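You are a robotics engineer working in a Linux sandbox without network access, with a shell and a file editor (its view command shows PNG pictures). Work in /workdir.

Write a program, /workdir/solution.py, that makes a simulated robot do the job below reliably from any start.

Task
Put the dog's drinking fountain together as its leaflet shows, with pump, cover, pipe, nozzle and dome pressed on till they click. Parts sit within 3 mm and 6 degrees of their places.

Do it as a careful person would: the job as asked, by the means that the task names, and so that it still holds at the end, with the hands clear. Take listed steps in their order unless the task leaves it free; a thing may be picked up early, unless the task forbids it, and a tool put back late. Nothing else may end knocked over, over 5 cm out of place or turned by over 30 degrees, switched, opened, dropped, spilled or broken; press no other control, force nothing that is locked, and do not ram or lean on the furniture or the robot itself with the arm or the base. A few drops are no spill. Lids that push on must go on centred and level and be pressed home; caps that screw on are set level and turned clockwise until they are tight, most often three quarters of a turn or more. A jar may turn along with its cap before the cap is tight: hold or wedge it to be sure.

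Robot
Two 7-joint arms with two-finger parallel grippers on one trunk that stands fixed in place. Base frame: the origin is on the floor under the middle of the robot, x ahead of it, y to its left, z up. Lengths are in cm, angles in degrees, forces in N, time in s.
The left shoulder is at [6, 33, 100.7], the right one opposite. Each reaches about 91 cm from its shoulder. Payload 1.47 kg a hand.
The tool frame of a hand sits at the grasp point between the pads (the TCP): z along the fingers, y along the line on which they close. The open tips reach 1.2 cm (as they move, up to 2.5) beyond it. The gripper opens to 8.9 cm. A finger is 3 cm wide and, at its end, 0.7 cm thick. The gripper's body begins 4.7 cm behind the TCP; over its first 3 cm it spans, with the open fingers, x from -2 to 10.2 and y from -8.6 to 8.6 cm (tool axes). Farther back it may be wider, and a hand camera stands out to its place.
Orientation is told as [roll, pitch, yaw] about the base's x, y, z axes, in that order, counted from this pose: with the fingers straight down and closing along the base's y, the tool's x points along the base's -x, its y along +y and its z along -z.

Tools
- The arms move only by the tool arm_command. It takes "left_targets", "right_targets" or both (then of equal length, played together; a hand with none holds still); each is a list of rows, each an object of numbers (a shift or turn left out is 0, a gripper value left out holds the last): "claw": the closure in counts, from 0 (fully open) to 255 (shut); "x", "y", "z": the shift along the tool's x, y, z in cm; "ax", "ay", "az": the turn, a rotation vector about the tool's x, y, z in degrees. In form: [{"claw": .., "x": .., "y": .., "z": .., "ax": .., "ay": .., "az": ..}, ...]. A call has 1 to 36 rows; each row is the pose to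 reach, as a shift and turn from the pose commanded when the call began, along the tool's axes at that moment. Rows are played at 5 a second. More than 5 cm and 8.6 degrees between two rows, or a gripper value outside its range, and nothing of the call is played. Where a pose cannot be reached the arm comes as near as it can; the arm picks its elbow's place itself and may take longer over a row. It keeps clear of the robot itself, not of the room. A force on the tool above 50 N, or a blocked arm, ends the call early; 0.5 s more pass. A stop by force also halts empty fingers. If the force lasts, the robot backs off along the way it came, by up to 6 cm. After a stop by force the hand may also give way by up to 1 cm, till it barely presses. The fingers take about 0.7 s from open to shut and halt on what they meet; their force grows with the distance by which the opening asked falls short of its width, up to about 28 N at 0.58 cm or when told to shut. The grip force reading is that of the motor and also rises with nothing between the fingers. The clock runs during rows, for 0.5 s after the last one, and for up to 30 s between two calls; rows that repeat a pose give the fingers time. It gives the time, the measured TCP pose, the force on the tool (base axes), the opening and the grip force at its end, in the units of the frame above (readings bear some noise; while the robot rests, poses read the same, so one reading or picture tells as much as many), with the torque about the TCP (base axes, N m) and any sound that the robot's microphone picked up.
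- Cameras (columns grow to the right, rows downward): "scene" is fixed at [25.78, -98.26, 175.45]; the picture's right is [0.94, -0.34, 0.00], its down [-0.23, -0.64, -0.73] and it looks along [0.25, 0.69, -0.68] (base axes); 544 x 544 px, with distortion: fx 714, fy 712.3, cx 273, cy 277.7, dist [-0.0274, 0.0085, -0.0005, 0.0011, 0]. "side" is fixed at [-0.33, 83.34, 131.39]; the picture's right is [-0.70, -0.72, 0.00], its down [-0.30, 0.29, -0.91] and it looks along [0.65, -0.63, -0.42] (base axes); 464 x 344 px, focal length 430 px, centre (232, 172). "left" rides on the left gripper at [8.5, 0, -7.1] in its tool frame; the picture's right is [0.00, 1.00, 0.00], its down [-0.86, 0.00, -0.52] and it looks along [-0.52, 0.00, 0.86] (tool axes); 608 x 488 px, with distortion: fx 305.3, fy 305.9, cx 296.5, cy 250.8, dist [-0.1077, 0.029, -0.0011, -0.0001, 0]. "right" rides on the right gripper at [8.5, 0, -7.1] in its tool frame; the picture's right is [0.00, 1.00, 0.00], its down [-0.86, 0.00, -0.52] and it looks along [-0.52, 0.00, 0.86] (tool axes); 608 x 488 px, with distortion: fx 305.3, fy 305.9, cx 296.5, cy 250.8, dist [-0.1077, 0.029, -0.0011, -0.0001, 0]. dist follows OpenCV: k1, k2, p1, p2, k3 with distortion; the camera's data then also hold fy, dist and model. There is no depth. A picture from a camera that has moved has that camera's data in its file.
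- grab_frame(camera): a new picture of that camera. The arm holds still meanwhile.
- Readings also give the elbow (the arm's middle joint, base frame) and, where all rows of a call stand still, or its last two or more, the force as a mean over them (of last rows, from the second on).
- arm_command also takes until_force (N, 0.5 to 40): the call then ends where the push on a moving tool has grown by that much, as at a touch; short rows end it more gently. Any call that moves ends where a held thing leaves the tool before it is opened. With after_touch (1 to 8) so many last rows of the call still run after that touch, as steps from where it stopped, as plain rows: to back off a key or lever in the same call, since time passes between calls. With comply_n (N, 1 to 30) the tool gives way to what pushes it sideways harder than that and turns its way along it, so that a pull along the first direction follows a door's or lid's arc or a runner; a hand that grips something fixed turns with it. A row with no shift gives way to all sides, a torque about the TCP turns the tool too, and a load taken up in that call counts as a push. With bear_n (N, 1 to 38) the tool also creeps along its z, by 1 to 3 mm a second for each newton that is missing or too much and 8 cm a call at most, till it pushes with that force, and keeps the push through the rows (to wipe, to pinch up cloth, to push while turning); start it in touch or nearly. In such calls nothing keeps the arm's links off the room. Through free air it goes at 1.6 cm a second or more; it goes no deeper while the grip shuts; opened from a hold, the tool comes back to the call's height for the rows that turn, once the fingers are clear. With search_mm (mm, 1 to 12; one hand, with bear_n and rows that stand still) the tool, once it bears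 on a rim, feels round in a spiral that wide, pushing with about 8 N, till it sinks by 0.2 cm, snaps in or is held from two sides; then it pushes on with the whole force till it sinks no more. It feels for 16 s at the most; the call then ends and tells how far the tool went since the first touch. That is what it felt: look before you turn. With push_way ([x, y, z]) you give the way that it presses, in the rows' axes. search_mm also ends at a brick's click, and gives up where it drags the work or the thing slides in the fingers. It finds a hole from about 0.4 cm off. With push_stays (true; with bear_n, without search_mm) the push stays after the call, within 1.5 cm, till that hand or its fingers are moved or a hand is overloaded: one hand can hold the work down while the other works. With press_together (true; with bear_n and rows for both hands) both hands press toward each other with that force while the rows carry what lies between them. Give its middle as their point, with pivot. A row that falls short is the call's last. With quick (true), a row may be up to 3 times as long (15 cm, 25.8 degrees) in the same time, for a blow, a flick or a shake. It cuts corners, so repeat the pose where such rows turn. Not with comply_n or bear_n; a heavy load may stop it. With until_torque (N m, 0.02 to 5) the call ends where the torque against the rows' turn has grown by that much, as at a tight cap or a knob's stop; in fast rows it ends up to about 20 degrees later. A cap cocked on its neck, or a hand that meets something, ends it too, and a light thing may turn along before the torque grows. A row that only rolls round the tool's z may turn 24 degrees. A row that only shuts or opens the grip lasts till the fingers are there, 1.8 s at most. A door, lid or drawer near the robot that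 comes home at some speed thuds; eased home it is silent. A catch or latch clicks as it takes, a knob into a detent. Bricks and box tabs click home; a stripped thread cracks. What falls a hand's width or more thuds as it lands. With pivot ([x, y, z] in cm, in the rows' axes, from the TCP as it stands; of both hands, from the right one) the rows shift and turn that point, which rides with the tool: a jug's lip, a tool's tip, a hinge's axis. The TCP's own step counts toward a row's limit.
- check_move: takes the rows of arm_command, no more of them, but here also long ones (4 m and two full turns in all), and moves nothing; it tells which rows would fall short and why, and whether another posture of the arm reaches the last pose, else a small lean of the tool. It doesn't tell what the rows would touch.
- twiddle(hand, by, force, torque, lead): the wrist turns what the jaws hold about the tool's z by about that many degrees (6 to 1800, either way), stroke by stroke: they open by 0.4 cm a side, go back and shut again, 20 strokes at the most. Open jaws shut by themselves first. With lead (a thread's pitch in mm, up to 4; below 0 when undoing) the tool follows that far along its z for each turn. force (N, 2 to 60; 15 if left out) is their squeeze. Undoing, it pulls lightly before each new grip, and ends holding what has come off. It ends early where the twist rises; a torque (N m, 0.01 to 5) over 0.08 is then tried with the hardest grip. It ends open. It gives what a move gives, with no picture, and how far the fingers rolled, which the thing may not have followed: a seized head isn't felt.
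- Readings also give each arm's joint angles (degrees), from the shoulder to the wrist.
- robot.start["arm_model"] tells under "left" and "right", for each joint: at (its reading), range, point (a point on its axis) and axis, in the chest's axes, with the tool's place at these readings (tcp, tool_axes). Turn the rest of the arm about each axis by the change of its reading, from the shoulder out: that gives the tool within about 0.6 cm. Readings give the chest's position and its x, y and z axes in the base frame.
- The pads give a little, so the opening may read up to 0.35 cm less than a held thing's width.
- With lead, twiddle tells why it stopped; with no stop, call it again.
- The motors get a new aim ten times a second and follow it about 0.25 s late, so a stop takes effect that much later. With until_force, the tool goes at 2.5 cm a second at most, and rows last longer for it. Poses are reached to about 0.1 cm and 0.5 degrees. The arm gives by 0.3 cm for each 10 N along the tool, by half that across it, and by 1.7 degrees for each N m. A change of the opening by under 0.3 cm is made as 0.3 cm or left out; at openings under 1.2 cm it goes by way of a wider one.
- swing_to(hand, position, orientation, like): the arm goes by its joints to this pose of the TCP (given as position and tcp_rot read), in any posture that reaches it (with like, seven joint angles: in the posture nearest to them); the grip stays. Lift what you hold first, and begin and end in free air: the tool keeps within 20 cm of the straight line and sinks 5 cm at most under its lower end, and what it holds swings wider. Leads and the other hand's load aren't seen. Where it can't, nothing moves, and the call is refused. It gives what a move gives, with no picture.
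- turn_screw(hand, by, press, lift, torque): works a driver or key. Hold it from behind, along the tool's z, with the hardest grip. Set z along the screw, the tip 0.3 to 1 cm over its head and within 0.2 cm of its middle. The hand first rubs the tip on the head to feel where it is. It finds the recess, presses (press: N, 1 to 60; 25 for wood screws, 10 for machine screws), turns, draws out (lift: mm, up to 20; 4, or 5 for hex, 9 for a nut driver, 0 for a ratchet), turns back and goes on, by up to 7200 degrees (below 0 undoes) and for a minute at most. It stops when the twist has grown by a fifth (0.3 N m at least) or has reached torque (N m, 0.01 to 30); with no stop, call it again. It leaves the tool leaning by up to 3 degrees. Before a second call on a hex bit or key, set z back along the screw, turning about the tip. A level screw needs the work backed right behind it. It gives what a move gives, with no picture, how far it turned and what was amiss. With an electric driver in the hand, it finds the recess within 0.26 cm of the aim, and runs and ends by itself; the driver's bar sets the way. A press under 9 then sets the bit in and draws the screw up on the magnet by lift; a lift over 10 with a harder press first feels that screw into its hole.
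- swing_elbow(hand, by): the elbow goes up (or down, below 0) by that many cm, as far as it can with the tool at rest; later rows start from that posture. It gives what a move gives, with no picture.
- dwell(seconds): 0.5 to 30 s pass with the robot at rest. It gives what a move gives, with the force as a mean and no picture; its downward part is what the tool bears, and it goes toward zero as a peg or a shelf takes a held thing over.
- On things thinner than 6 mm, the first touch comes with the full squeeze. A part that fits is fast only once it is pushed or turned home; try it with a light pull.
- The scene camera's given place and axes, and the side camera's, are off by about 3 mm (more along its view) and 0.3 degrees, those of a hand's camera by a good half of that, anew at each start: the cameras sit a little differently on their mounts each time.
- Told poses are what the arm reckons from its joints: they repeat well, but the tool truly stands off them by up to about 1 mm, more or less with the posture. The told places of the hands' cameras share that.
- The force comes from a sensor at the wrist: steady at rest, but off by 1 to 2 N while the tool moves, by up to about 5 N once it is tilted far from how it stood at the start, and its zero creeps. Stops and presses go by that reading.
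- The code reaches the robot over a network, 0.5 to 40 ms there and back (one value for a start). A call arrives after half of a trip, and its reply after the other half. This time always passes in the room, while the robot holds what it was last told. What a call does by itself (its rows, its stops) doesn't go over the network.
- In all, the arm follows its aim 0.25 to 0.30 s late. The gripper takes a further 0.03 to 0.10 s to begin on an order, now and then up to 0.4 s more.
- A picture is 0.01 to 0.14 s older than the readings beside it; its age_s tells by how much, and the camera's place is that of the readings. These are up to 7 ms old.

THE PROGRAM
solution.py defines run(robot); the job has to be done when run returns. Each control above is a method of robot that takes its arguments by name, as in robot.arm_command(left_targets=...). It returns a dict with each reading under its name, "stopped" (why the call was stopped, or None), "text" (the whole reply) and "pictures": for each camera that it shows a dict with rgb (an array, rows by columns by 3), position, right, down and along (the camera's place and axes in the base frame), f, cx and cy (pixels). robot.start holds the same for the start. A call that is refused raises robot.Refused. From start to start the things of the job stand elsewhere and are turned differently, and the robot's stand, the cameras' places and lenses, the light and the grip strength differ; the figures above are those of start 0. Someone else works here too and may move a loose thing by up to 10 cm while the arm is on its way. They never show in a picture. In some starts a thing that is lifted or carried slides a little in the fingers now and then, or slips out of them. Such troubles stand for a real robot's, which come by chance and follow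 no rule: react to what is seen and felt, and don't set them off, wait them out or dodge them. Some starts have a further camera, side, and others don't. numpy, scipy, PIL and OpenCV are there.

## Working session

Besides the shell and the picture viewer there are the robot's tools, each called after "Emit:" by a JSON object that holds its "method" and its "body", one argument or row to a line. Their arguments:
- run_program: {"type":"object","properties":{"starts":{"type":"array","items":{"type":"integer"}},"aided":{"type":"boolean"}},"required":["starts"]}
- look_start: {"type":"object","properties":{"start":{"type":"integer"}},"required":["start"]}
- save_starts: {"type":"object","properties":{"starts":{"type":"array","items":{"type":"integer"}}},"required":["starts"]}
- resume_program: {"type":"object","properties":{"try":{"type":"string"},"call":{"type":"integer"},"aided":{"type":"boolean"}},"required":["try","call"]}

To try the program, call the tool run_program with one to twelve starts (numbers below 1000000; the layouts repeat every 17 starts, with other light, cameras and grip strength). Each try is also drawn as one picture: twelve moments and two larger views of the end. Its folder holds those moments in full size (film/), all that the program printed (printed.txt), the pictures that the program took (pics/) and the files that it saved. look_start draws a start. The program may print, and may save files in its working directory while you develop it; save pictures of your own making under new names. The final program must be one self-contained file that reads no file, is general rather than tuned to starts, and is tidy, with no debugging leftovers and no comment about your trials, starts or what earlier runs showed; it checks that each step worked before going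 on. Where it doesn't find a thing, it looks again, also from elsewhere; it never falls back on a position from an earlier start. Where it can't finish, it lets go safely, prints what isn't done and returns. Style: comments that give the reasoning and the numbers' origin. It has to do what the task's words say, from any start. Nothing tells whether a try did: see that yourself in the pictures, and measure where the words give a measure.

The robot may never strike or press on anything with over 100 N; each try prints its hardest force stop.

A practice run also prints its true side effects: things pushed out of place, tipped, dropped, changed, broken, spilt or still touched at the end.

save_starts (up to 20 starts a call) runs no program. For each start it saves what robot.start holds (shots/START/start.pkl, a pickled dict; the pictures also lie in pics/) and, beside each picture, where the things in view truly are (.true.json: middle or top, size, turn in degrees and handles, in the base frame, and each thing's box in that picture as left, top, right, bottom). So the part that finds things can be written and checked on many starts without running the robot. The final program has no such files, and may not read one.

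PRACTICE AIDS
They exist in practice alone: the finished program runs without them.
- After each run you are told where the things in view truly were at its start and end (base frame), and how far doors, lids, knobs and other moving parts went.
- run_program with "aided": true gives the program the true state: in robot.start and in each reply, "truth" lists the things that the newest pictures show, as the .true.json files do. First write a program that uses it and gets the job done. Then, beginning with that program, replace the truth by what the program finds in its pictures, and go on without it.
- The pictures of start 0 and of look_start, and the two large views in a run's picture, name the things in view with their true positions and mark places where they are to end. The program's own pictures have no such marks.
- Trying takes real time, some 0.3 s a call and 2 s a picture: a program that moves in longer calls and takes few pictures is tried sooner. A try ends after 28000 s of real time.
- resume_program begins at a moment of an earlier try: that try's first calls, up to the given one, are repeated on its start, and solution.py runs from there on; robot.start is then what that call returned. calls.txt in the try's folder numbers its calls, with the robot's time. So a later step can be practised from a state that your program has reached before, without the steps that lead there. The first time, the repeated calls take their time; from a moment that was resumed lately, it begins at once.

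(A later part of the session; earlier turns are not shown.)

```bash
cd /workdir; ls; wc -l src/*.py; cat build.sh; cat src/0_head.py; cat src/g_job.py
```

```text
__pycache__
build.sh
pics
runs
shots
solution.py
src
start0
tmp
     1 src/0_head.py
   261 src/a_geometry.py
   136 src/b_parts.py
   211 src/c_vision.py
   431 src/d_scene.py
   229 src/e_arm.py
   274 src/f_plan.py
   387 src/g_job.py
  1930 total
#!/bin/sh
cd /workdir
cat src/0_head.py src/[a-y]_*.py > solution.py
[ "$1" = dev ] && cat tmp/z_dev.py >> solution.py
[ "$1" = bench ] && cat tmp/z_dev.py tmp/z_res.py tmp/z_bench.py >> solution.py
[ "$1" = drop ] && cat tmp/z_dev.py tmp/z_drop.py >> solution.py
python3 -m py_compile solution.py
"""Puts the dog's drinking fountain together as its leaflet shows."""


# ---------------------------------------------------------------------------------------------
# The job.
# ---------------------------------------------------------------------------------------------

USUAL_LEVEL = 74.0      # a table's usual height: a first guess, until the fingertips have felt it
# Large and coloured things are sought first; what they account for can't be mistaken for a small one.
SOUGHT = (BASIN, HOLDER, PLATE, STAND, FILTER, FILTER, TOWER, PIPE, FOAM, DOME, COVER, NOZZLE, PUMP, IMPELLER)
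# What is tried in turn if a part sticks: shifts, and a lean about the pads' axis, which the camera sees worst.
# The chamfers catch a part from about 0.15 cm off, and a snug one wedges at a lean of 2 degrees.
HOPS = [(0 * X, lean) for lean in (0, 3, -3)] + [
    (radius * heading(angle), 0) for radius, count in ((0.22, 4), (0.42, 8)) for angle in np.arange(count) * 360 / count]
ATTEMPTS = 10


class Job:
    def __init__(self, robot):
        self.link = Link(robot)
        self.arms = [Arm(self.link, side) for side in ("left", "right")]
        self.arm = self.arms[0]     # the one at work; the other is parked
        self.scene = Scene(USUAL_LEVEL)
        self.planner = Planner(self.arms, self.scene)

    # Getting about.

    def use(self, arm):
        """Parks the other arm. An empty arm that is wound up is also unwound, at home where there is room for it."""
        for each in sorted(self.arms, key=lambda each: each is arm):
            unwind = each.is_wound_up and not each.load
            if (unwind or each is not arm) and gap(each.pose, each.home)[0] > 2:
                self.travel(each, each.home)
            if unwind:
                with suppress(Trouble):
                    each.unwind()
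        self.arm = arm or self.arm

    def travel(self, arm, goal, opening=None):
        """Takes a hand to above a pose, keeping 3 cm beside and 1.5 cm over all that stands on the way.

        An empty hand also stays above the tallest part, in case that has been moved. A full one only stays
        above the basin's rim, so that a part that slips has not far to fall.
        """
        scene = self.scene
        floor = scene.level + (BASIN.body.height if arm.load else STAND_TOP + PIPE.body.height)
        heights = widened(np.maximum(scene.heights(scene.stack + scene.loose, with_foreign=True), floor), 3) + 1.5
        skin = [hand_skin(round(width), 0)[0] for width in (arm.opening, opening or 0)]
        skin = np.concatenate(skin + [carry(load.pose, load.kind.body.corners) for load in [arm.load] if load])
        way = np.array(arm.sweep(goal))
        for _ in range(2):
            points = np.concatenate([carry(way, skin), arm.wrist(way)[:, None] + WRIST], 1)
            needed = way[:, 2, 3] + np.maximum((heights[cells(points)] - points[..., 2]).max(1), 0)
            needed = ndimage.maximum_filter1d(needed, 3)
            way[:, 2, 3] = np.minimum(np.maximum.accumulate(needed), np.maximum.accumulate(needed[::-1])[::-1])
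            way = np.array([arm.within_reach(pose) for pose in way])
        if opening is not None and abs(opening - arm.opening) > 0.3:
            arm.move(way[0])
            arm.grip(opening)
        arm.move(*way)

    def reachable(self, arm, tool, lift):
        self.use(arm)
        if arm.can_reach(tool, lift):
            return True
        self.planner.failed.append((arm, tool))
        return False

    # Looking.

    def look(self):
        """A picture from where the hand is, by which the hold on the part in it is brought up to date."""
        arm = self.arm
        picture = arm.picture()
        if arm.load:
            arm.load = hold_in(picture, arm.load)
            picture.add_to_hand(arm.load.kind.body, picture.tool @ arm.load.pose)
        return picture

    def view(self, x, y, height):
        """A picture from above a place. The camera looks a little ahead, past the open fingers."""
        self.use(self.arms[int(y < 0)])
        eye = shift(x, y, self.scene.level + height) @ leaning(0, 39)
        self.travel(self.arm, self.arm.within_reach(eye @ shift(*-CAMERA_PLACE), margin=5), WIDEST)
        return self.look()

    def survey(self):
        """From 42 cm up, three pictures a side show all of the table that the arms reach, twice over."""
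        scene, pictures = self.scene, []
        for arm in self.arms:
            own = [self.view(54, arm.sign * y, 42) for y in (52, 30, 8)]
            arm.mount = np.median([mount_error(picture) for picture in own], 0)
            arm.table_colour = table_colour(own, scene.level)
            for picture in own:
                picture.eye += picture.tool[:3, :3] @ arm.mount
                picture.sort_colours(arm.table_colour)
            pictures += own
        scene.map_table(pictures)
        for kind in SOUGHT:
            scene.search(kind, pictures, thorough=False)
        self.take_stock()
        if not scene.stack:
            raise Trouble("the basin is nowhere to be seen")
        # Each arm reckons its height wrongly by up to 0.1 cm, so both feel for the table.
        spot = place_of(next(self.planner.stops(PUMP, lying=False))[0].poses[0])
        scene.level += np.mean([self.feel(arm, spot, opening=0, span=2.0, force=3) for arm in self.arms[::-1]])
        for thing in scene.stack + scene.loose:
            thing.pose = scene.rested(thing)

    def missing(self):
        kinds = list(SOUGHT)
        for thing in self.scene.stack + self.scene.loose:
            kinds.remove(thing.kind)
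        return kinds

    def take_stock(self):
        """Looks for all that is missing from closer by: where there is a lead, and else all over the table."""
        scene, visited = self.scene, []
        all_over = [(x, y) for y in (50, 30, 10, -10, -30, -50) for x in (54, 72)]
        while self.missing():
            spots = [lead for kind in self.missing() for lead in scene.leads.get(kind, [])] + all_over
            spots = [spot for spot in spots if all(apart(spot, other) > 4 for other in visited)]
            if not spots:
                break
            visited.append(spots[0])
            with suppress(Trouble):
                picture = self.view(np.clip(spots[0][0] - 5, 44, 74), spots[0][1], 24)
                scene.map_table([picture])
                for kind in self.missing():
                    scene.search(kind, [picture])
        scene.leads.clear()
        if self.missing():
            # With nothing better anywhere, what was doubted gets another chance, and any posture will do.
            scene.doubted.clear()
            scene.tumbled.update(self.missing())

    def review(self, target=None, again=False):
        """Makes sure, before the hand goes down, that all in its sight is still where it was."""
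        scene, picture = self.scene, self.look()
        gone = scene.sift(picture, target, again) + [basin for basin in scene.stack[:1] if scene.shows_gap(basin, picture)]
        if gone:
            raise Trouble(f"the {gone[0].kind.name} is no longer where it was")

    def look_round(self, place):
        """After a trouble: finds the fountain again, and sees what has moved round it and round a place."""
        scene = self.scene
        for spot in (scene.stack[0].middle, place):
            picture = self.view(np.clip(spot[0] - 6, 44, 74), spot[1], 34)
            if spot is not place:
                scene.locate_stack([picture])
            scene.sift(picture)

    # Handling.

    def pick(self, thing):
        """Takes a part up, and gives the site that it is to go to."""
        kind, planner = thing.kind, self.planner
        for _ in range(8):
            route = planner.route(thing)
            if not route or self.reachable(route[0], route[1] @ route[2], LIFT):
                break
            route = None
        if not route:
            # It may have been seen wrongly, so it is sought anew.
            self.scene.doubt(thing)
            raise Trouble("there is no way to bring it to its place")
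        arm, pose, grasp, width, onward = route
        planner.tried.append(grasp)
        self.travel(arm, pose @ grasp, WIDEST)
        # It is looked at from above, and again with the fingertips just over it.
        for stage in ("above", "close"):
            self.review(thing, again=stage == "close")
            site = planner.site_of(thing)
            pose = nearest(site.poses, pose)
            tool = pose @ grasp
            if angle_between(tool[:3, 2], arm.pose[:3, 2]) > 8 or site.room.shortfall(tool, site.fingers) > 0.65:
                raise Trouble("it has to be taken in another way")
            if stage == "above":
                arm.grip(sum(site.fingers))
                top = carry(thing.pose, kind.body.corners)[:, 2].max()
                tool = lowered_to(top + 1, tool, sum(site.fingers))
            if not arm.lower(tool):
                raise Trouble("the hand met something on its way down")
        self.scene.tumbled.add(kind)
        arm.grip(width - kind.squeeze)
        if not (arm.pinches and -0.7 - kind.give < arm.opening - width < 0.4):
            self.scene.doubt(thing)
            arm.grip(sum(site.fingers))
            raise Trouble("the fingers did not close on it as they should")
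        self.scene.lose(thing)
        # The turn of its vanes helps to see it in the hand; but a place on its side is laid out for the grasp's own turn.
        shown = thing.pose if kind.repeat and onward.poses[0, 2, 2] > 0.9 else pose
        arm.load = Thing(kind, inverse(raised(tool, arm.pose[2, 3] - tool[2, 3])) @ shown)
        arm.move(raised(arm.pose, LIFT), step=1.5)
        return onward

    def place_for(self, sites):
        """The best site and pose for the part in the hand that the arm agrees to."""
        arm = self.arm
        for _ in range(8):
            site, pose = self.planner.placing(arm, arm.load.pose, sites)
            if self.reachable(arm, pose @ inverse(arm.load.pose), site.lift):
                return site, pose
        raise Trouble("the arm does not reach its place")

    def release(self):
        arm = self.arm
        arm.grip(width_of(arm.load.kind) + RELEASE_GAP)
        arm.load = None
        arm.move(arm.within_reach(raised(arm.pose, 4)), step=1.5)

    def set_down(self, sites):
        """Puts the part in the hand on the table."""
        arm = self.arm
        site, pose = self.place_for(sites)
        self.travel(arm, pose @ inverse(arm.load.pose))
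        self.review()
        tool = pose @ inverse(arm.load.pose)
        tool = raised(tool, max(0, site.room.shortfall(tool, site.fingers)))
        as_planned = arm.lower(raised(tool, 0.8))
        if as_planned:
            arm.sink(raised(tool, -0.5))
        thing = Thing(arm.load.kind, pose)
        self.scene.loose.insert(0, thing)
        if site.falls or not as_planned:
            self.scene.lose(thing)
        self.release()

    def fit(self):
        """Puts the part in the hand on the fountain."""
        arm, scene, kind = self.arm, self.scene, self.arm.load.kind
        site, pose = self.place_for([self.planner.seat(kind)])
        tool = raised(pose @ inverse(arm.load.pose), site.lift)
        # The part hides its seat from the camera, so the first look is from behind it; a filter also clears the divider.
        aside = -heading(bearing(tool[:3, 0])) * (kind.body.radius + 2)
        self.travel(arm, shift(*(0.7 * aside + 7 * pose[:3, 1] if kind is FILTER else aside)) @ tool)
        pictures = []
        for lift in (site.lift, kind.entry + 1.2):
            pictures.append(self.look())
            if arm.load.score < FAIR / 2:
                raise Trouble("it is not in the fingers as it was taken")
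            if not scene.locate_stack(pictures):
                raise Trouble("the fountain is not to be seen")
            if kind is FILTER:
                scene.locate_pockets(pictures)
            site = self.planner.seat(kind)
            pose = nearest(site.poses, pose)
            tool = pose @ inverse(arm.load.pose)
            stops = [max(0, site.room.shortfall(tool, site.fingers, tight)) for tight in (False, True)]
            stop = next((stop for stop in stops if stop <= kind.drop + 0.4), None)
            if stop is None:
                raise Trouble("as it is held now, the hand has no room")
            if lift == site.lift:
                self.travel(arm, raised(tool, lift))
                if not arm.lower(raised(tool, kind.entry + 1.2)):
                    raise Trouble("it met something above its place")
        try:
            if kind is FOAM:
                # While it is squeezed it is too oval to pass. Let go on the pump, it springs round and slides down.
                arm.sink(raised(tool, kind.entry))
                arm.grip(width_of(kind) + 0.15)
            elif not any(self.insert(shift(*hop) @ pose @ turn(arm.load.pose[1, :3] * lean), stop) for hop, lean in HOPS):
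                raise Trouble("it does not go in")
            if kind is FILTER:
                # If its far end lands on the holder's divider, it swings in the fingers with no force to be felt.
                self.look()
                if 6 < angle_between((arm.pose @ arm.load.pose)[:3, 2], Z) < 174:
                    raise Trouble("it has caught on the holder")
        except Trouble:
            # What leaves the fingers right over its seat may well drop into it. The press will tell.
            if arm.holds:
                raise
        scene.stack.append(Thing(kind, pose))
        self.release()

    def insert(self, pose, stop):
        """Feels the part in the hand down to `stop` above a pose. False if it sticks at the start of its guide."""
        arm, kind, clicks = self.arm, self.arm.load.kind, self.link.clicks
        tool = pose @ inverse(arm.load.pose)
        arm.move(raised(tool, kind.entry + 0.5))
        if not arm.sink(raised(tool, stop - 0.1)):
            arm.bear(13 if kind is NOZZLE else 6, tool[2, 3] + stop, clicks + 1)
        if kind is NOZZLE and self.link.clicks == clicks:
            # Its short bore wedges on the pipe, and forced from there it would end up aslant.
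            arm.rock(carry(arm.pose @ arm.load.pose, kind.entry / 2 * Z))
        if not arm.holds:
            raise Trouble("it has left the fingers")
        if self.link.clicks > clicks or arm.pose[2, 3] - tool[2, 3] < max(stop + 0.25, kind.entry - 0.5, 0.7 * kind.entry):
            return True
        arm.move(raised(arm.pose, 0.4))
        return False

    def feel(self, preferred, point, opening, span, force, clicks=np.inf):
        """Sets the fingertips on a point and presses; gives how much higher than thought it is."""
        for _ in range(8):
            arm, tool = self.planner.pressing(point, opening, preferred)
            if self.reachable(arm, tool, 3):
                break
        self.travel(arm, raised(tool, span), opening)
        if arm.lower(raised(tool, span)) and not arm.sink(raised(tool, -span)):
            arm.bear(force, tool[2, 3] - span, clicks, steady=True)
        height = arm.pose[2, 3] - tool[2, 3]
        arm.move(raised(arm.pose, 1.5))
        return height

    def unclicked(self):
        return sum(thing.kind.clicks for thing in self.scene.stack) - self.link.clicks

    def press(self):
        """Presses the part that was put on last home. A push fit proves that by its click, another by its height."""
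        thing = self.scene.stack[-1]
        kind = thing.kind
        opening, point = kind.face
        for _ in range(3):
            if kind.clicks and self.unclicked() <= 0:
                return
            # The push fits all lie in one line, so a press on the last also fastens any that has sprung loose.
            # The robot itself stops at 50 N.
            force, clicks = (44, self.link.clicks + self.unclicked()) if kind.clicks else (5, np.inf)
            height = self.feel(self.arm, carry(thing.pose, point), opening, kind.entry / 2 + 0.3, force, clicks)
            if height < -0.35 - kind.give or height < 0.3 and not kind.clicks:
                break
        if kind.clicks and self.unclicked() <= 0 or -0.35 - kind.give <= height < 0.3:
            return
        self.scene.lose(thing)
        if height > 0:
            self.scene.loose.insert(0, Thing(kind, raised(thing.pose, height), perched=True))
        raise Trouble(f"its top is {height:+.1f} cm off")

    def empty_hand(self):
        arm = self.arm
        if not arm.holds:
            arm.load = None
        if arm.load:
            self.set_down([site for sites in self.planner.stops(arm.load.kind, lying=True) for site in sites])

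    def assemble(self, step):
        """One step of the leaflet, tried until it is done."""
        kind, scene, troubled = ORDER[step], self.scene, None
        self.planner.tried.clear()
        for _ in range(ATTEMPTS):
            try:
                self.empty_hand()
                if troubled is not None:
                    with suppress(Trouble):
                        self.look_round(troubled)
                # The longest way, for a part that has landed on its head, has three stops on the table.
                for _ in range(4):
                    if len(scene.stack) < step + 2:
                        self.take_stock()
                        if not scene.of_kind(kind):
                            raise Trouble("it is nowhere to be seen")
                        site = self.pick(scene.of_kind(kind)[0])
                        self.fit() if site.is_seat else self.set_down([site])
                    if len(scene.stack) == step + 2:
                        return self.press()
                raise Trouble("it is still on its way")
            except Trouble as trouble:
                print(f"The {kind.name}: {trouble}.")
                troubled = place_of(self.arm.pose)
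                scene.leads.setdefault(kind, []).insert(0, troubled)
        raise Trouble(f"the {kind.name} could not be fitted")

    def leave(self):
        """Sets down what is still in the hand, if need be right where it is, and takes the hands away from the work."""
        for last_resort in (False, False, True):
            try:
                if last_resort and self.arm.holds:
                    self.arm.sink(lowered_to(self.scene.level, self.arm.pose, self.arm.opening))
                    self.release()
                self.empty_hand()
                return self.use(None)
            except Trouble as trouble:
                print(f"In leaving: {trouble}.")


def run(robot):
    job = Job(robot)
    try:
        job.survey()
        for step in range(len(ORDER)):
            job.assemble(step)
        if job.unclicked() > 0:
            raise Trouble("all parts are in place, but not every push fit has been heard to click")
        print("The fountain is put together.")
    except Trouble as trouble:
        print(f"Not done: {trouble}.")
    job.leave()
```

```bash
cd /workdir; cat src/a_geometry.py src/b_parts.py
```

```text
from contextlib import suppress
from dataclasses import dataclass
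from functools import cache
from itertools import product

import cv2
import numpy as np
from scipy import ndimage
from scipy.spatial.transform import Rotation

# ---------------------------------------------------------------------------------------------
# Poses are 4 x 4 matrices in the base frame; lengths are in cm and angles in degrees.
# ---------------------------------------------------------------------------------------------

X, Y, Z = np.eye(3)


def shift(*by):
    pose = np.eye(4)
    pose[:3, 3] = by
    return pose


def turn(vector):
    """The rotation about `vector` by its length."""
    pose = np.eye(4)
    pose[:3, :3] = Rotation.from_rotvec(vector, degrees=True).as_matrix()
    return pose


def raised(pose, by):
    return shift(0, 0, by) @ pose


def place_of(poses):
    return poses[..., :3, 3]


def carry(poses, points):
    moved = points @ poses[..., :3, :3].swapaxes(-1, -2)
    return moved + (place_of(poses) if poses.ndim == 2 else place_of(poses)[..., None, :])


def inverse(pose):
    return np.linalg.inv(pose)


def rotation_of(pose):
    return Rotation.from_matrix(pose[:3, :3]).as_rotvec(degrees=True)


def length(vectors):
    return np.linalg.norm(vectors, axis=-1)


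def unit(vectors):
    return vectors / np.maximum(length(vectors), 1e-9)[..., None]


def apart(a, b):
    """The level distance between two places."""
    return length(np.asarray(a)[..., :2] - np.asarray(b)[..., :2])


def gap(a, b):
    """The distance and the angle between two poses."""
    return np.array([length(place_of(a) - place_of(b)), length(rotation_of(inverse(a) @ b))])


def nearest(poses, pose):
    return poses[np.abs(poses - pose).sum((1, 2)).argmin()]


def lattice(span, step, *axes):
    """Shifts of up to `span` along the given axes."""
    steps = np.arange(-round(span / step), round(span / step) + 1) * step
    return np.array(list(product(steps, repeat=len(axes)))) @ np.array(axes)


def bearing(vectors):
    return np.degrees(np.arctan2(vectors[..., 1], vectors[..., 0]))


def heading(angle):
    return np.array([np.cos(np.radians(angle)), np.sin(np.radians(angle)), 0.0])


def wrap(angle, period=360):
    return (angle + period / 2) % period - period / 2


def angle_between(a, b):
    return np.degrees(np.arccos(np.clip(unit(a) @ unit(b), -1, 1)))


def tipping(a, b):
    """The smallest rotation that takes direction a to direction b."""
    return turn(unit(np.cross(a, b)) * angle_between(a, b))


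def arc(radius, first, last, count):
    return [tuple(radius * heading(a)[:2]) for a in np.linspace(first, last, count)]


def rounded(width, depth, radius):
    """The outline of a rectangle about the origin, with rounded corners."""
    inner = np.array([width, depth]) / 2 - radius
    return [tuple(inner * np.sign(heading(a + 45)[:2]) + point)
            for a in range(0, 360, 90) for point in arc(radius, a, a + 90, 4)]


# ---------------------------------------------------------------------------------------------
# Solids. Each tells what lies inside it, which edges an eye sees on it, and points of its skin.
# ---------------------------------------------------------------------------------------------

class Outline:
    """A counter-clockwise polygon from which a solid is swept."""
    CELL = 0.02

    def __init__(self, corners):
        self.corners = np.array(corners, float)
        self.sides = np.roll(self.corners, -1, 0) - self.corners
        self.normals = unit(self.sides)[:, ::-1] * [1, -1]
        before, after = unit(np.roll(self.sides, 1, 0)), unit(self.sides)
        self.bends = np.degrees(np.arctan2(before[:, 0] * after[:, 1] - before[:, 1] * after[:, 0],
                                           (before * after).sum(1)))
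        self.origin = self.corners.min(0) - 5 * self.CELL
        cells = np.round((self.corners - self.origin) / self.CELL).astype(np.int32)
        filled = cv2.fillPoly(np.zeros(cells.max(0)[::-1] + 5, np.uint8), [cells], 1)
        # Shrunk a little, so that a line of sight may graze the solid.
        self.filled = cv2.erode(filled, np.ones((5, 5), np.uint8)) > 0

    def holds(self, a, b):
        rows, columns = self.filled.shape
        return self.filled[np.clip(((b - self.origin[1]) / self.CELL + 0.5).astype(int), 0, rows - 1),
                           np.clip(((a - self.origin[0]) / self.CELL + 0.5).astype(int), 0, columns - 1)]

    def walk(self, step):
        """Points along the outline, and the side that each lies on."""
        counts = np.ceil(length(self.sides) / step).astype(int)
        side = np.repeat(np.arange(len(counts)), counts)
        share = np.concatenate([(np.arange(n) + 0.5) / n for n in counts])
        return self.corners[side] + share[:, None] * self.sides[side], side


class Solid:
    """Its ridges are rows of: point, direction, and the normals of the two faces that meet."""
    STEP = 0.3

    def edges(self, eye):
        """Points and directions of the edges that face the eye, and which are contours."""
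        points, directions, first, second = self.ridges.transpose(1, 0, 2)
        facing = [((eye - points) * normals).sum(1) > 0 for normals in (first, second)]
        contour = facing[0] != facing[1]
        shown = contour | facing[0] & ((first * second).sum(1) < 0.82)
        return points[shown], directions[shown], contour[shown]


class Lathe(Solid):
    """An outline of (radius, height) corners swept round the z axis. A third number is a corner's chamfer."""

    def __init__(self, *corners):
        points = np.array([corner[:2] for corner in corners], float)
        self.outline = outline = Outline([
            points[k] + unit(points[(k + side) % len(points)] - points[k]) * sum(corner[2:])
            for k, corner in enumerate(corners) for side in (-1, 1)[:len(corner) - 1]])
        self.ridges = np.concatenate([
            np.stack([self.ring(corner, radius), self.ring(None, radius),
                      self.ring(outline.normals[k - 1], radius), self.ring(outline.normals[k], radius)], 1)
            for k, corner in enumerate(outline.corners) for radius in corner[:1]
            if radius > 0 and outline.bends[k] > 0])
        points, side = outline.walk(self.STEP)
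        self.skin, self.normals = (
            np.concatenate([self.ring(v, r) for v, r in zip(vectors, points[:, 0]) if r > 0])
            for vectors in (points, outline.normals[side]))
        steep = (outline.normals[side, 0] > 0.1) & (points[:, 0] > 0)
        self.walls = points[steep], unit(outline.sides)[side[steep]], outline.normals[side[steep]]

    def ring(self, vector, radius):
        """A (radial, upward) vector, or the tangent, at even steps round a circle."""
        count = max(24, int(2 * np.pi * radius / self.STEP))
        angles = np.arange(count) * 2 * np.pi / count
        return self.swept((1, 0), angles + np.pi / 2) if vector is None else self.swept(vector, angles)

    @staticmethod
    def swept(vector, angles):
        radial, upward = np.transpose(vector)
        return np.stack([radial * np.cos(angles), radial * np.sin(angles), upward + 0 * angles], 1)

    def holds(self, points):
        return self.outline.holds(np.hypot(points[..., 0], points[..., 1]), points[..., 2])

    def edges(self, eye):
        """Adds the lines along which the sight grazes the round walls."""
        points, sides, normals = self.walls
        cosine = (points[:, 0] - normals[:, 1] / normals[:, 0] * (eye[2] - points[:, 1])) / (length(eye[:2]) + 1e-6)
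        grazed = np.abs(cosine) < 1
        found = [super().edges(eye)]
        for sign in (-1, 1):
            angles = np.radians(bearing(eye)) + sign * np.arccos(cosine[grazed])
            found.append((self.swept(points[grazed], angles), self.swept(sides[grazed], angles), grazed[grazed]))
        return tuple(np.concatenate(column) for column in zip(*found))


class Prism(Solid):
    """An outline of (x, y) corners drawn up from one height to another."""

    def __init__(self, corners, bottom, top):
        self.outline = outline = Outline(corners)
        self.bottom, self.top = bottom, top
        points, side = outline.walk(self.STEP)
        normals, directions = (np.c_[v, np.zeros(len(v))] for v in (outline.normals, unit(outline.sides)))
        heights = np.arange(bottom + self.STEP / 2, top, self.STEP)
        grid = np.mgrid[tuple(slice(low + self.STEP / 2, high, self.STEP) for low, high in
                              zip(outline.corners.min(0), outline.corners.max(0)))].reshape(2, -1).T
        ends = ((bottom, -Z), (top, Z))
        self.ridges = np.array(
            [[(*p, z), directions[k], normals[k], up] for z, up in ends for p, k in zip(points, side)]
            + [[(*outline.corners[k], z), Z, normals[k - 1], normals[k]]
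               for k in np.flatnonzero(outline.bends > 0) for z in heights])
        self.skin, self.normals = np.array(
            [[(*p, z), up] for z, up in ends for p in grid[outline.holds(*grid.T)]]
            + [[(*p, z), normals[k]] for z in heights for p, k in zip(points, side)]).transpose(1, 0, 2)

    def holds(self, points):
        return (self.outline.holds(points[..., 0], points[..., 1])
                & (points[..., 2] > self.bottom + 0.04) & (points[..., 2] < self.top - 0.04))


def tube(inner, outer, bottom, top, *chamfer):
    return Lathe((inner, bottom), (outer, bottom, *chamfer), (outer, top, *chamfer), (inner, top))


class Body:
    """Solids that move as one. Its own frame has the origin under its foot and z up."""

    def __init__(self, *solids):
        self.solids = solids
        # Shuffled, so that the first few points stand for all.
        skin = np.concatenate([np.c_[solid.skin, solid.normals] for solid in solids])
        self.skin, self.normals = np.hsplit(np.random.default_rng(0).permutation(skin), 2)
        self.corners = np.concatenate([s.ridges[:, 0] for s in solids])
        self.height = self.corners[:, 2].max()
        self.radius = length(self.corners[:, :2]).max()
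        self.middle = (self.corners.min(0) + self.corners.max(0)) / 2
        self.reach = length(self.corners - self.middle).max()

    def edges(self, eye):
        return tuple(np.concatenate(column) for column in zip(*(s.edges(eye) for s in self.solids)))

    def hides(self, points, eye):
        """Which points the body hides from the eye: the sight lines are followed through it."""
        ways = unit(eye - points)
        abreast = ((self.middle - points) * ways).sum(1)
        passing = (length(points + abreast[:, None] * ways - self.middle) < self.reach) & (abreast > -self.reach)
        steps = np.maximum(abreast[passing, None] + np.arange(-self.reach, self.reach, 0.15), 0.1)
        samples = points[passing, None] + steps[..., None] * ways[passing, None]
        hidden = np.zeros(len(points), bool)
        for solid in self.solids:
            hidden[passing] |= solid.holds(samples).any(1)
        return hidden


# ---------------------------------------------------------------------------------------------
# The fountain's parts. All sizes are those of the product, as measured on the parts themselves.
# ---------------------------------------------------------------------------------------------

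@dataclass(frozen=True, eq=False)
class Kind:
    name: str
    colour: str
    body: Body
    seat: float = 0.0       # height of its foot over the basin's foot when it is in place
    entry: float = 0.0      # how far it travels along what guides it before it is home
    drop: float = 0.0       # how much of that it may slide by itself, where the hand has no room to follow
    clicks: bool = False
    give: float = 0.0       # how far it yields to a light touch of about 2 N
    squeeze: float = 0.8    # how far under its width the fingers are told to close; 0.6 gives their full force
    wall: tuple = ()        # the round wall that the fingers take: radius, bottom and top
    face: tuple = ()        # where the fingertips press it home: their opening, and the point between them
    repeat: int = 0         # it looks the same after this turn about its axis; 0 for round things
    reversible: bool = False
    leans: tuple = ()       # the angles of its axis from the vertical when it rests on its side
    rolls: tuple = (0,)     # the turns about its own axis to be told apart when it does so
    clarity: float = 1.0    # how well its edges show, against those of a plain ring
    magnet: float = -1.0    # up to this height it is a dark magnet
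    holes: float = 0.0      # the share of it through which, or mirrored in which, the table can show


def bar(first, last, width, angle, bottom, top):
    """A thin upright wall along a radius."""
    along, across = heading(angle)[:2], heading(angle + 90)[:2] * width / 2
    return Prism([first * along - across, last * along - across, last * along + across, first * along + across],
                 bottom, top)


BASIN = Kind("basin", "blue", Body(
    Lathe((0, 0), (8.6, 0), (10.28, 6.13), (9.9, 6.25), (8.3, 0.6), (0, 0.6)),
    Lathe((1.75, 0.3), (2.6, 0.3), (2.6, 1.6, 0.15), (1.75, 1.6, 0.15))))
STAND_TOP = 0.8
STAND = Kind("peg stand", "pale", Body(
    Prism(rounded(19, 7, 1.0), 0, STAND_TOP), Lathe((0, 0.4), (0.5, 0.4), (0.5, 3.8), (0, 3.8))), repeat=180)
PUMP = Kind("pump", "black", Body(
    Lathe((0, 0), (1.7, 0, 0.1), (1.7, 2.55), (1.4, 2.55), (1.4, 3.2, 0.12), (0.73, 3.2, 0.12), (0.73, 1.5), (0, 1.5))),
    seat=0.6, entry=1.0, clicks=True, wall=(1.7, 0, 2.5), face=(1.4, 3.2 * Z), leans=(90,))
IMPELLER = Kind("impeller", "pale", Body(
    Lathe((0, 0), (0.68, 0, 0.1), (0.68, 1.6), (1.1, 1.6), (1.1, 1.85), (0, 1.85)),
    *(bar(-1.1, 1.1, 0.18, angle, 1.75, 2.5) for angle in (0, 60, 120))),
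    seat=2.2, entry=1.6, drop=0.6, wall=(1.1, 1.2, 2.5), face=(0, 2.5 * Z), repeat=60, leans=(77,),
    rolls=(0, 20, 40), clarity=0.5, magnet=1.55)
COVER = Kind("pump cover", "green", Body(
    Lathe((1.45, 0), (1.7, 0), (1.7, 2.0, 0.13), (0.58, 2.0), (0.58, 3.2, 0.12), (0.39, 3.2), (0.39, 1.7), (1.45, 1.7))),
    seat=3.2, entry=0.6, clicks=True, wall=(1.7, 0, 2.0), face=(0, 3.2 * Z), leans=(90, 132), clarity=0.85)
FOAM = Kind("foam sleeve", "yellow", Body(tube(1.75, 2.6, 0, 3.4, 0.2)),
            seat=1.6, entry=3.6, drop=3.6, give=0.5, wall=(2.6, 0, 3.4), face=(3.9, 3.4 * Z), reversible=True,
            leans=(90,))
PIPE = Kind("riser pipe", "pale", Body(tube(0.62, 0.9, 0, 8.6, 0.1)),
            seat=5.2, entry=1.2, clicks=True, wall=(0.9, 0, 8.6), face=(0.7, 8.6 * Z), reversible=True, leans=(90,),
            clarity=0.85)
TOWER = Kind("slotted tower", "pale", Body(tube(2.7, 3.0, 0, 8.0)),
             seat=0.6, entry=4.4, drop=0.7, wall=(3.0, 0, 8.0), face=(5.0, 8.0 * Z), reversible=True, leans=(90,))
HOLDER = Kind("filter holder", "teal", Body(
    Lathe((0.95, 0.8), (2.3, 0.8), (2.3, 0), (2.6, 0), (2.6, 0.8), (5.76, 0.8, 0.15), (5.76, 3.0), (5.48, 3.0),
          (5.48, 1.1), (1.33, 1.1), (1.33, 3.0, 0.1), (0.95, 3.0)),
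    *(bar(1.15, 5.65, 0.3, angle, 0.95, 2.8) for angle in (0, 180))),
    seat=7.8, entry=5.2, wall=(1.33, 1.1, 3.0), face=(3.6, 1.1 * Z), repeat=180)
DIVIDER = Body(*(bar(1.4, 5.4, 0.3, angle, 1.12, 2.7) for angle in (0, 180)))     # what shows of it in the holder
# A filter is held on its slanting arc, where the full force would squeeze it out of the fingers.
FILTER = Kind("charcoal filter", "black", Body(
    Prism(arc(5.36, 3, 177, 25) + arc(1.57, 169.7, 10.3, 9), 0, 1.63)),
    seat=8.9, entry=1.9, drop=1.55, squeeze=0.4, face=(0, 3.2 * Y + 1.7 * Z), repeat=360, reversible=True,
    leans=(90,), rolls=(90, 270), clarity=0.85)
PLATE = Kind("steel plate", "pale", Body(
    Lathe((0.95, 0.8), (5.9, 0.8), (5.9, 0), (6.2, 0), (6.2, 1.1, 0.15), (1.5, 1.1), (1.5, 2.4, 0.1), (0.95, 2.4))),
    seat=10.0, entry=3.0, wall=(1.5, 1.1, 2.4), face=(4.0, 1.1 * Z), holes=0.45)
NOZZLE = Kind("nozzle", "orange", Body(
    Lathe((0.93, 0, 0.12), (1.3, 0), (1.3, 2.2, 0.13), (0.6, 2.2), (0.6, 3.2, 0.12), (0, 3.2), (0, 1.2), (0.93, 1.2))),
    seat=12.6, entry=1.2, clicks=True, wall=(1.3, 0, 2.2), face=(0, 3.2 * Z), leans=(90, 125), clarity=0.75)
DOME = Kind("dome", "pale", Body(
    Lathe((0.63, 0), (2.4, 0), (2.4, 1.0), (2.25, 1.4), (1.8, 1.75), (1.0, 2.0), (0, 2.1), (0, 1.1), (0.63, 1.1))),
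    seat=14.8, entry=1.0, clicks=True, wall=(2.4, 0, 1.0), face=(0, 2.1 * Z))

# The leaflet's steps 2 to 12; step 1 is the basin, which already stands on the table.
ORDER = (PUMP, IMPELLER, COVER, FOAM, PIPE, TOWER, HOLDER, FILTER, FILTER, PLATE, NOZZLE, DOME)


def width_of(kind):
    """What the fingers close on. A filter is taken from its straight face to its arc, 1.6 cm beside its middle."""
    return 2 * kind.wall[0] if kind.wall else 4.8


@dataclass(eq=False)
class Thing:
    kind: Kind
    pose: np.ndarray
    score: float = 0.0
    perched: bool = False   # it has stuck above its seat or leans on the fountain, so nothing level bears it

    @property
    def middle(self):
        return carry(self.pose, self.kind.body.middle)

    @property
    def axis(self):
        return self.pose[:3, 2]


# ---------------------------------------------------------------------------------------------
# The hand, in its tool frame; outlines as measured on the gripper.
# ---------------------------------------------------------------------------------------------

SHOULDER = np.array([6, 33, 100.7])     # the left one
WIDEST = 8.88
PAD_WIDTH, PAD_LENGTH, PAD_CORNER = 3.1, 4.0, 0.5
PAD = Body(Prism(np.array(rounded(PAD_WIDTH, PAD_LENGTH, PAD_CORNER)) - [0, PAD_LENGTH / 2], 0.2, 0.72),
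           Prism(np.array(rounded(2.9, 3.75, 0.35)) - [0, PAD_LENGTH / 2], 0.02, 0.2))
LINKS = Body(Prism([(0.7, -0.9), (0.7, -4.2), (1.35, -4.2), (1.35, -0.9)], -0.95, 0.95),
             Prism([(0.2, -4.0), (0.0, -5.5), (0.2, -7.2), (1.7, -7.2), (1.7, -4.0)], -1.5, 1.5),
             Prism([(1.6, -4.2), (1.6, -7.2), (3.2, -8.8), (4.2, -7.9), (4.2, -6.7)], -0.8, 0.8))
PALM = Body(Prism([(-1.9, -4.7), (-2.0, -7.7), (-3.8, -14), (-3.8, -17), (3.8, -17), (3.8, -14), (2.4, -4.7)], -3.8, 3.8),
            Prism([(-1.7, -4.7), (-1.9, -12), (2.4, -12), (2.1, -4.7)], -5.3, 5.3),
            Prism([(-5.8, -8.1), (-5.8, -12.5), (-3, -12.5), (-3, -8.1)], -1.9, 1.9))
CAMERA = Body(Prism([(9.3, -6.6), (7.4, -7.8), (3.6, -12), (3.6, -13), (9.2, -10.3), (11.2, -8.9)], -1.5, 1.5))
FLANGE = Body(tube(0, 4.5, -28, -17))
CAMERA_PLACE = np.array([8.5, 0, -7.1])


def tip_of(opening):
    """How far the fingertips reach beyond the TCP: the fingers swing on links."""
    return float(np.interp(opening, [0, 0.8, 1.9, 3.7, 5.4, 7.2, 8.9], [2.44, 2.47, 2.5, 2.43, 2.18, 1.79, 1.2]))


def hand_bodies(opening):
    """The hand's bodies with their poses: first the two pads, last the camera."""
    fingers = [turn(Z * angle) @ shift(0, -opening / 2, tip_of(opening)) @ turn(X * 90) for angle in (0, 180)]
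    return ([(PAD, pose) for pose in fingers] + [(LINKS, pose @ turn(Y * -90)) for pose in fingers]
            + [(PALM, turn(X * 90)), (CAMERA, turn(X * 90))])
```

```bash
cd /workdir; cat src/c_vision.py
```

```text
# ---------------------------------------------------------------------------------------------
# Pictures, and the fitting of a known shape to their edges.
# ---------------------------------------------------------------------------------------------

class Picture:
    """A hand camera's picture. `mount` corrects the camera's told place, in the tool frame."""

    def __init__(self, data, tool, opening, mount):
        self.tool, self.opening = tool, opening
        self.rgb = data["rgb"].astype(np.float32)
        self.eye = np.array(data["position"]) + tool[:3, :3] @ mount
        self.axes = np.array([data["right"], data["down"], data["along"]])
        self.focal = np.array([data["f"], data.get("fy", data["f"])])
        self.centre = np.array([data["cx"], data["cy"]])
        self.distortion = np.array(data.get("dist", np.zeros(5)), float)
        self.size = np.array(self.rgb.shape[1::-1])
        self.hand, self.open_view = [], np.ones(self.size[::-1], np.float32)
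        for body, pose in hand_bodies(opening)[:-1]:
            self.add_to_hand(body, tool @ pose)
        # The camera squeezes bright tones; undone, a paint keeps its colour in light and in shade.
        smooth = cv2.GaussianBlur(self.rgb, (0, 0), 0.8)
        self.linear = smooth / (1 - smooth / 400) + 10
        # The square root evens out the edges of black and of white parts.
        self.tones = cv2.GaussianBlur(np.sqrt(self.rgb + 4), (0, 0), 0.6)
        self.fields, self.colours = {}, {}
        self.spare = np.ones_like(self.open_view)   # 0 where a known thing accounts for the picture

    def add_to_hand(self, body, pose):
        self.hand.append((body, pose))
        self.open_view *= 1 - cv2.dilate(self.silhouette(body, pose), np.ones((11, 11), np.uint8))

    def project(self, points):
        seen = (points - self.eye) @ self.axes.T
        # Points far outside the view are kept outside it, where the lens model would fold them back.
        x, y = np.moveaxis(np.clip(seen[..., :2] / np.maximum(seen[..., 2:], 0.1), -1.6, 1.6), -1, 0)
        k1, k2, p1, p2, k3 = self.distortion
        r = x * x + y * y
        gain = 1 + r * (k1 + r * (k2 + r * k3))
        return np.stack([x * gain + 2 * p1 * x * y + p2 * (r + 2 * x * x),
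                         y * gain + 2 * p2 * x * y + p1 * (r + 2 * y * y)], -1) * self.focal + self.centre

    def at_height(self, pixels, height):
        """Where the sight lines of pixels come down to a height."""
        lens = np.array([[self.focal[0], 0, self.centre[0]], [0, self.focal[1], self.centre[1]], [0, 0, 1]])
        flat = cv2.undistortPoints(np.array(pixels, float).reshape(-1, 1, 2), lens, self.distortion)[:, 0]
        ways = np.c_[flat, np.ones(len(flat))] @ self.axes
        return self.eye + ways * (height - self.eye[2]) / np.minimum(ways[:, 2:], -0.05)

    @staticmethod
    def sample(image, pixels):
        """The image between its pixels, and 0 outside it. OpenCV wants the places as a picture too."""
        count = pixels.size // 2
        grid = np.zeros((count // 256 + 1, 256, 2), np.float32)
        grid.reshape(-1, 2)[:count] = pixels.reshape(-1, 2)
        values = cv2.remap(image, grid, None, cv2.INTER_LINEAR).reshape((-1,) + image.shape[2:])
        return values[:count].reshape(pixels.shape[:-1] + image.shape[2:])

    def shows(self, points, others=()):
        """Which points lie in the frame and are hidden neither by the hand nor by other bodies."""
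        pixels = self.project(points)
        shown = ((pixels > 3) & (pixels < self.size - 4)).all(1)
        near_hand = self.sample(self.open_view, pixels) < 0.5
        for bodies, doubtful in ((self.hand, near_hand), (others, True)):
            for body, pose in bodies:
                chosen, back = shown & doubtful, inverse(pose)
                shown[chosen] = ~body.hides(carry(back, points[chosen]), carry(back, self.eye))
        return shown

    def sort_colours(self, table_colour):
        """Marks each pixel's paint. Taken against the table's colour, light and camera drop out."""
        red, green, blue = np.moveaxis(np.log(self.linear / table_colour), 2, 0)
        light, red, blue = (red + green + blue) / 3, red - green, blue - green
        # The table is a warm beige, so white, grey and black things all come out bluish.
        grey = (red > -0.3) & (red < 0.02) & (blue > 0.085) & (blue < 0.48)
        self.colours = {name: mask * self.open_view for name, mask in {
            "table": (red > -0.07) & (red < 0.13) & (blue > -0.22) & (blue < 0.085) & (light > -1.6),
            "pale": grey & (light > -1.0) | (self.rgb > 240).all(2),
            "black": grey & (light < -0.8) | (light < -2.0),
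            "blue": (red < -0.22) & (blue > 0.4),
            "teal": (red < -0.5) & (blue > 0.05) & (blue < 0.47),
            "green": (red < -0.3) & (blue < -0.15),
            "yellow": (red > -0.1) & (red < 0.3) & (blue < -0.3),
            "orange": (red > 0.27) & (blue < -0.05)}.items()}

    def silhouette(self, body, pose):
        """The pixels that a body covers, with its hollows filled."""
        mask = np.zeros(self.size[::-1], np.uint8)
        for solid in body.solids:
            points = carry(pose, solid.ridges[:, 0])
            ahead = points[(points - self.eye) @ self.axes[2] > 2]
            if len(ahead):
                cv2.fillConvexPoly(mask, cv2.convexHull(self.project(ahead).round().astype(np.int32)), 1)
        return mask

    def edge_field(self, blur):
        """Edge strength (0 to 1) times the doubled edge direction, so that mere texture averages out."""
        if blur not in self.fields:
            du, dv = (cv2.Sobel(self.tones, -1, *order) / 8 for order in ((1, 0), (0, 1)))
            doubled = np.dstack([(du * du - dv * dv).sum(2), (2 * du * dv).sum(2)])
            strength = np.sqrt(length(doubled))
            # 0.35 a pixel is about three times the grain.
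            doubled *= (1 / (strength * (strength + 0.35) + 1e-6))[..., None]
            self.fields[blur] = cv2.GaussianBlur(doubled, (0, 0), blur)
        return self.fields[blur]


class Sight:
    """The edges of a body at a pose that one picture can show."""

    def __init__(self, picture, body, pose, others=()):
        self.picture = picture
        points, directions, contour = body.edges(carry(inverse(pose), picture.eye))
        in_sight = ~body.hides(points, carry(inverse(pose), picture.eye))
        shown = in_sight.copy()
        shown[in_sight] = picture.shows(carry(pose, points[in_sight]), others)
        self.share = shown.sum() / max(in_sight.sum(), 1)
        self.points, self.directions = points[shown], directions[shown]
        # A crease between two lit faces of one colour may show faintly or not at all.
        self.weights = np.where(contour[shown], 1.0, 0.5)

    def placed(self, pose):
        """The points, and for each the step in space that is one pixel across its edge."""
        points = carry(pose, self.points)
        ways = points - self.picture.eye
        across = unit(np.cross(self.directions @ pose[:3, :3].T, ways))
        pixels = self.picture.project(points)
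        normals = (self.picture.project(points + 0.01 * across) - pixels) / 0.01
        return points, across / length(normals)[:, None], pixels, unit(normals)

    def match(self, pose, shifts, blur):
        """For each shift of the body, how well the picture's spare edges run along its edges."""
        if len(self.points) == 0:
            return np.zeros(len(shifts))
        points, _, _, normals = self.placed(pose)
        u, v = normals.T
        pixels = self.picture.project(points + shifts[:, None])
        found = self.picture.sample(self.picture.edge_field(blur) * self.picture.spare[..., None], pixels)
        return (found * np.stack([u * u - v * v, 2 * u * v], 1)).sum(2) @ self.weights / self.weights.sum()

    def misses(self, pose, span):
        """For each point: how many pixels across lies the picture's edge, and how clear is it."""
        points, steps, pixels, normals = self.placed(pose)
        offsets = np.arange(-span - 1, span + 1.1, 0.5)
        tones = self.picture.sample(self.picture.tones, pixels[:, None] + offsets[:, None] * normals[:, None])
        slopes, offsets = length(tones[:, 2:] - tones[:, :-2]), offsets[1:-1]
        peaks = (slopes[:, 1:-1] >= slopes[:, :-2]) & (slopes[:, 1:-1] > slopes[:, 2:])
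        best = 1 + np.argmax(peaks * np.sqrt(slopes[:, 1:-1]) * np.exp(-(offsets[1:-1] / span) ** 2), 1)
        rows = np.arange(len(best))
        before, peak, after = (slopes[rows, best + k] for k in (-1, 0, 1))
        misses = offsets[best] + np.clip(0.25 * (after - before) / np.maximum(2 * peak - before - after, 1e-6), -1, 1)
        return points, steps, misses, self.weights * peaks[rows, best - 1] * peak ** 2 / (peak ** 2 + 0.5 ** 2)


def align(bodies, pictures, shifts, others=(), blur=1.5):
    """The one among many shifts that lays the bodies' edges best on those of the pictures."""
    sights = [(Sight(picture, *bodies[k], [*bodies[:k], *bodies[k + 1:], *others]), bodies[k][1])
              for picture in pictures for k in range(len(bodies))]
    scores = sum(sight.match(pose, shifts, blur) * len(sight.points) for sight, pose in sights)
    return shift(*shifts[np.argmax(scores - 1e-6 * length(shifts))])


def refine(bodies, pictures, freedom, others=(), spans=(5, 3, 2), axes=np.eye(3)):
    """The common motion that lays the bodies' edges on those of the pictures (Gauss-Newton).

    `freedom` is how far they are expected to be off: three shifts and three turns about `axes`.
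    """
    motion, moved = np.eye(4), np.zeros(6)
    stiffness = 1 / np.maximum(freedom, 1e-3) ** 2
    for span in spans:
        placed = [(body, motion @ pose) for body, pose in bodies]
        sights = [(Sight(picture, *placed[k], [*placed[:k], *placed[k + 1:], *others]), bodies[k][1])
                  for picture in pictures for k in range(len(bodies))]
        for _ in range(4):
            middle = carry(motion @ bodies[0][1], bodies[0][0].middle)
            normal, pull = np.diag(stiffness), -stiffness * moved
            for sight, pose in sights:
                if len(sight.points) < 8:
                    continue
                points, steps, misses, weights = sight.misses(motion @ pose, span)
                rates = steps / (steps * steps).sum(1, keepdims=True)
                rates = np.c_[rates @ axes, np.radians(np.cross(points - middle, rates)) @ axes]
                # Neighbouring points err alike: a sight counts as 100 measurements at most, of 1 pixel each.
                weights *= min(1, 100 / len(points)) / (1 + (2 * misses / span) ** 2) ** 2
                normal += rates.T * weights @ rates
                pull += rates.T * weights @ misses
            step = np.linalg.solve(normal, pull)
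            moved += step
            motion = shift(*(middle + axes @ step[:3])) @ turn(axes @ step[3:]) @ shift(*-middle) @ motion
    return motion


def table_colour(pictures, level):
    """The commonest colour of the level in front of the robot, as one camera renders it."""
    points = np.mgrid[45:85:0.7, -60:60:0.7, level:level + 1].reshape(3, -1).T
    samples = np.log(np.concatenate([p.sample(p.linear, p.project(points[p.shows(points)])) for p in pictures]))
    hues = samples - samples[:, 1:2]
    alike = np.ones(len(hues), bool)
    for _ in range(4):
        alike = length(hues - np.median(hues[alike], 0)) < 0.07
    return np.exp(np.median(hues[alike], 0) + np.median(samples[alike, 1]))


def mount_error(picture):
    """How far the camera sits from its told place, from where its picture shows the open pads."""
    pads, picture.hand = picture.hand[:2], picture.hand[2:]
    rough = align(pads, [picture], lattice(0.6, 0.08, X, Y, Z))
    fine = refine([(body, rough @ pose) for body, pose in pads], [picture], [0.3] * 3 + [0] * 3, spans=(3, 2))
    picture.hand = pads + picture.hand
    return -place_of(fine @ rough) @ picture.tool[:3, :3]
```

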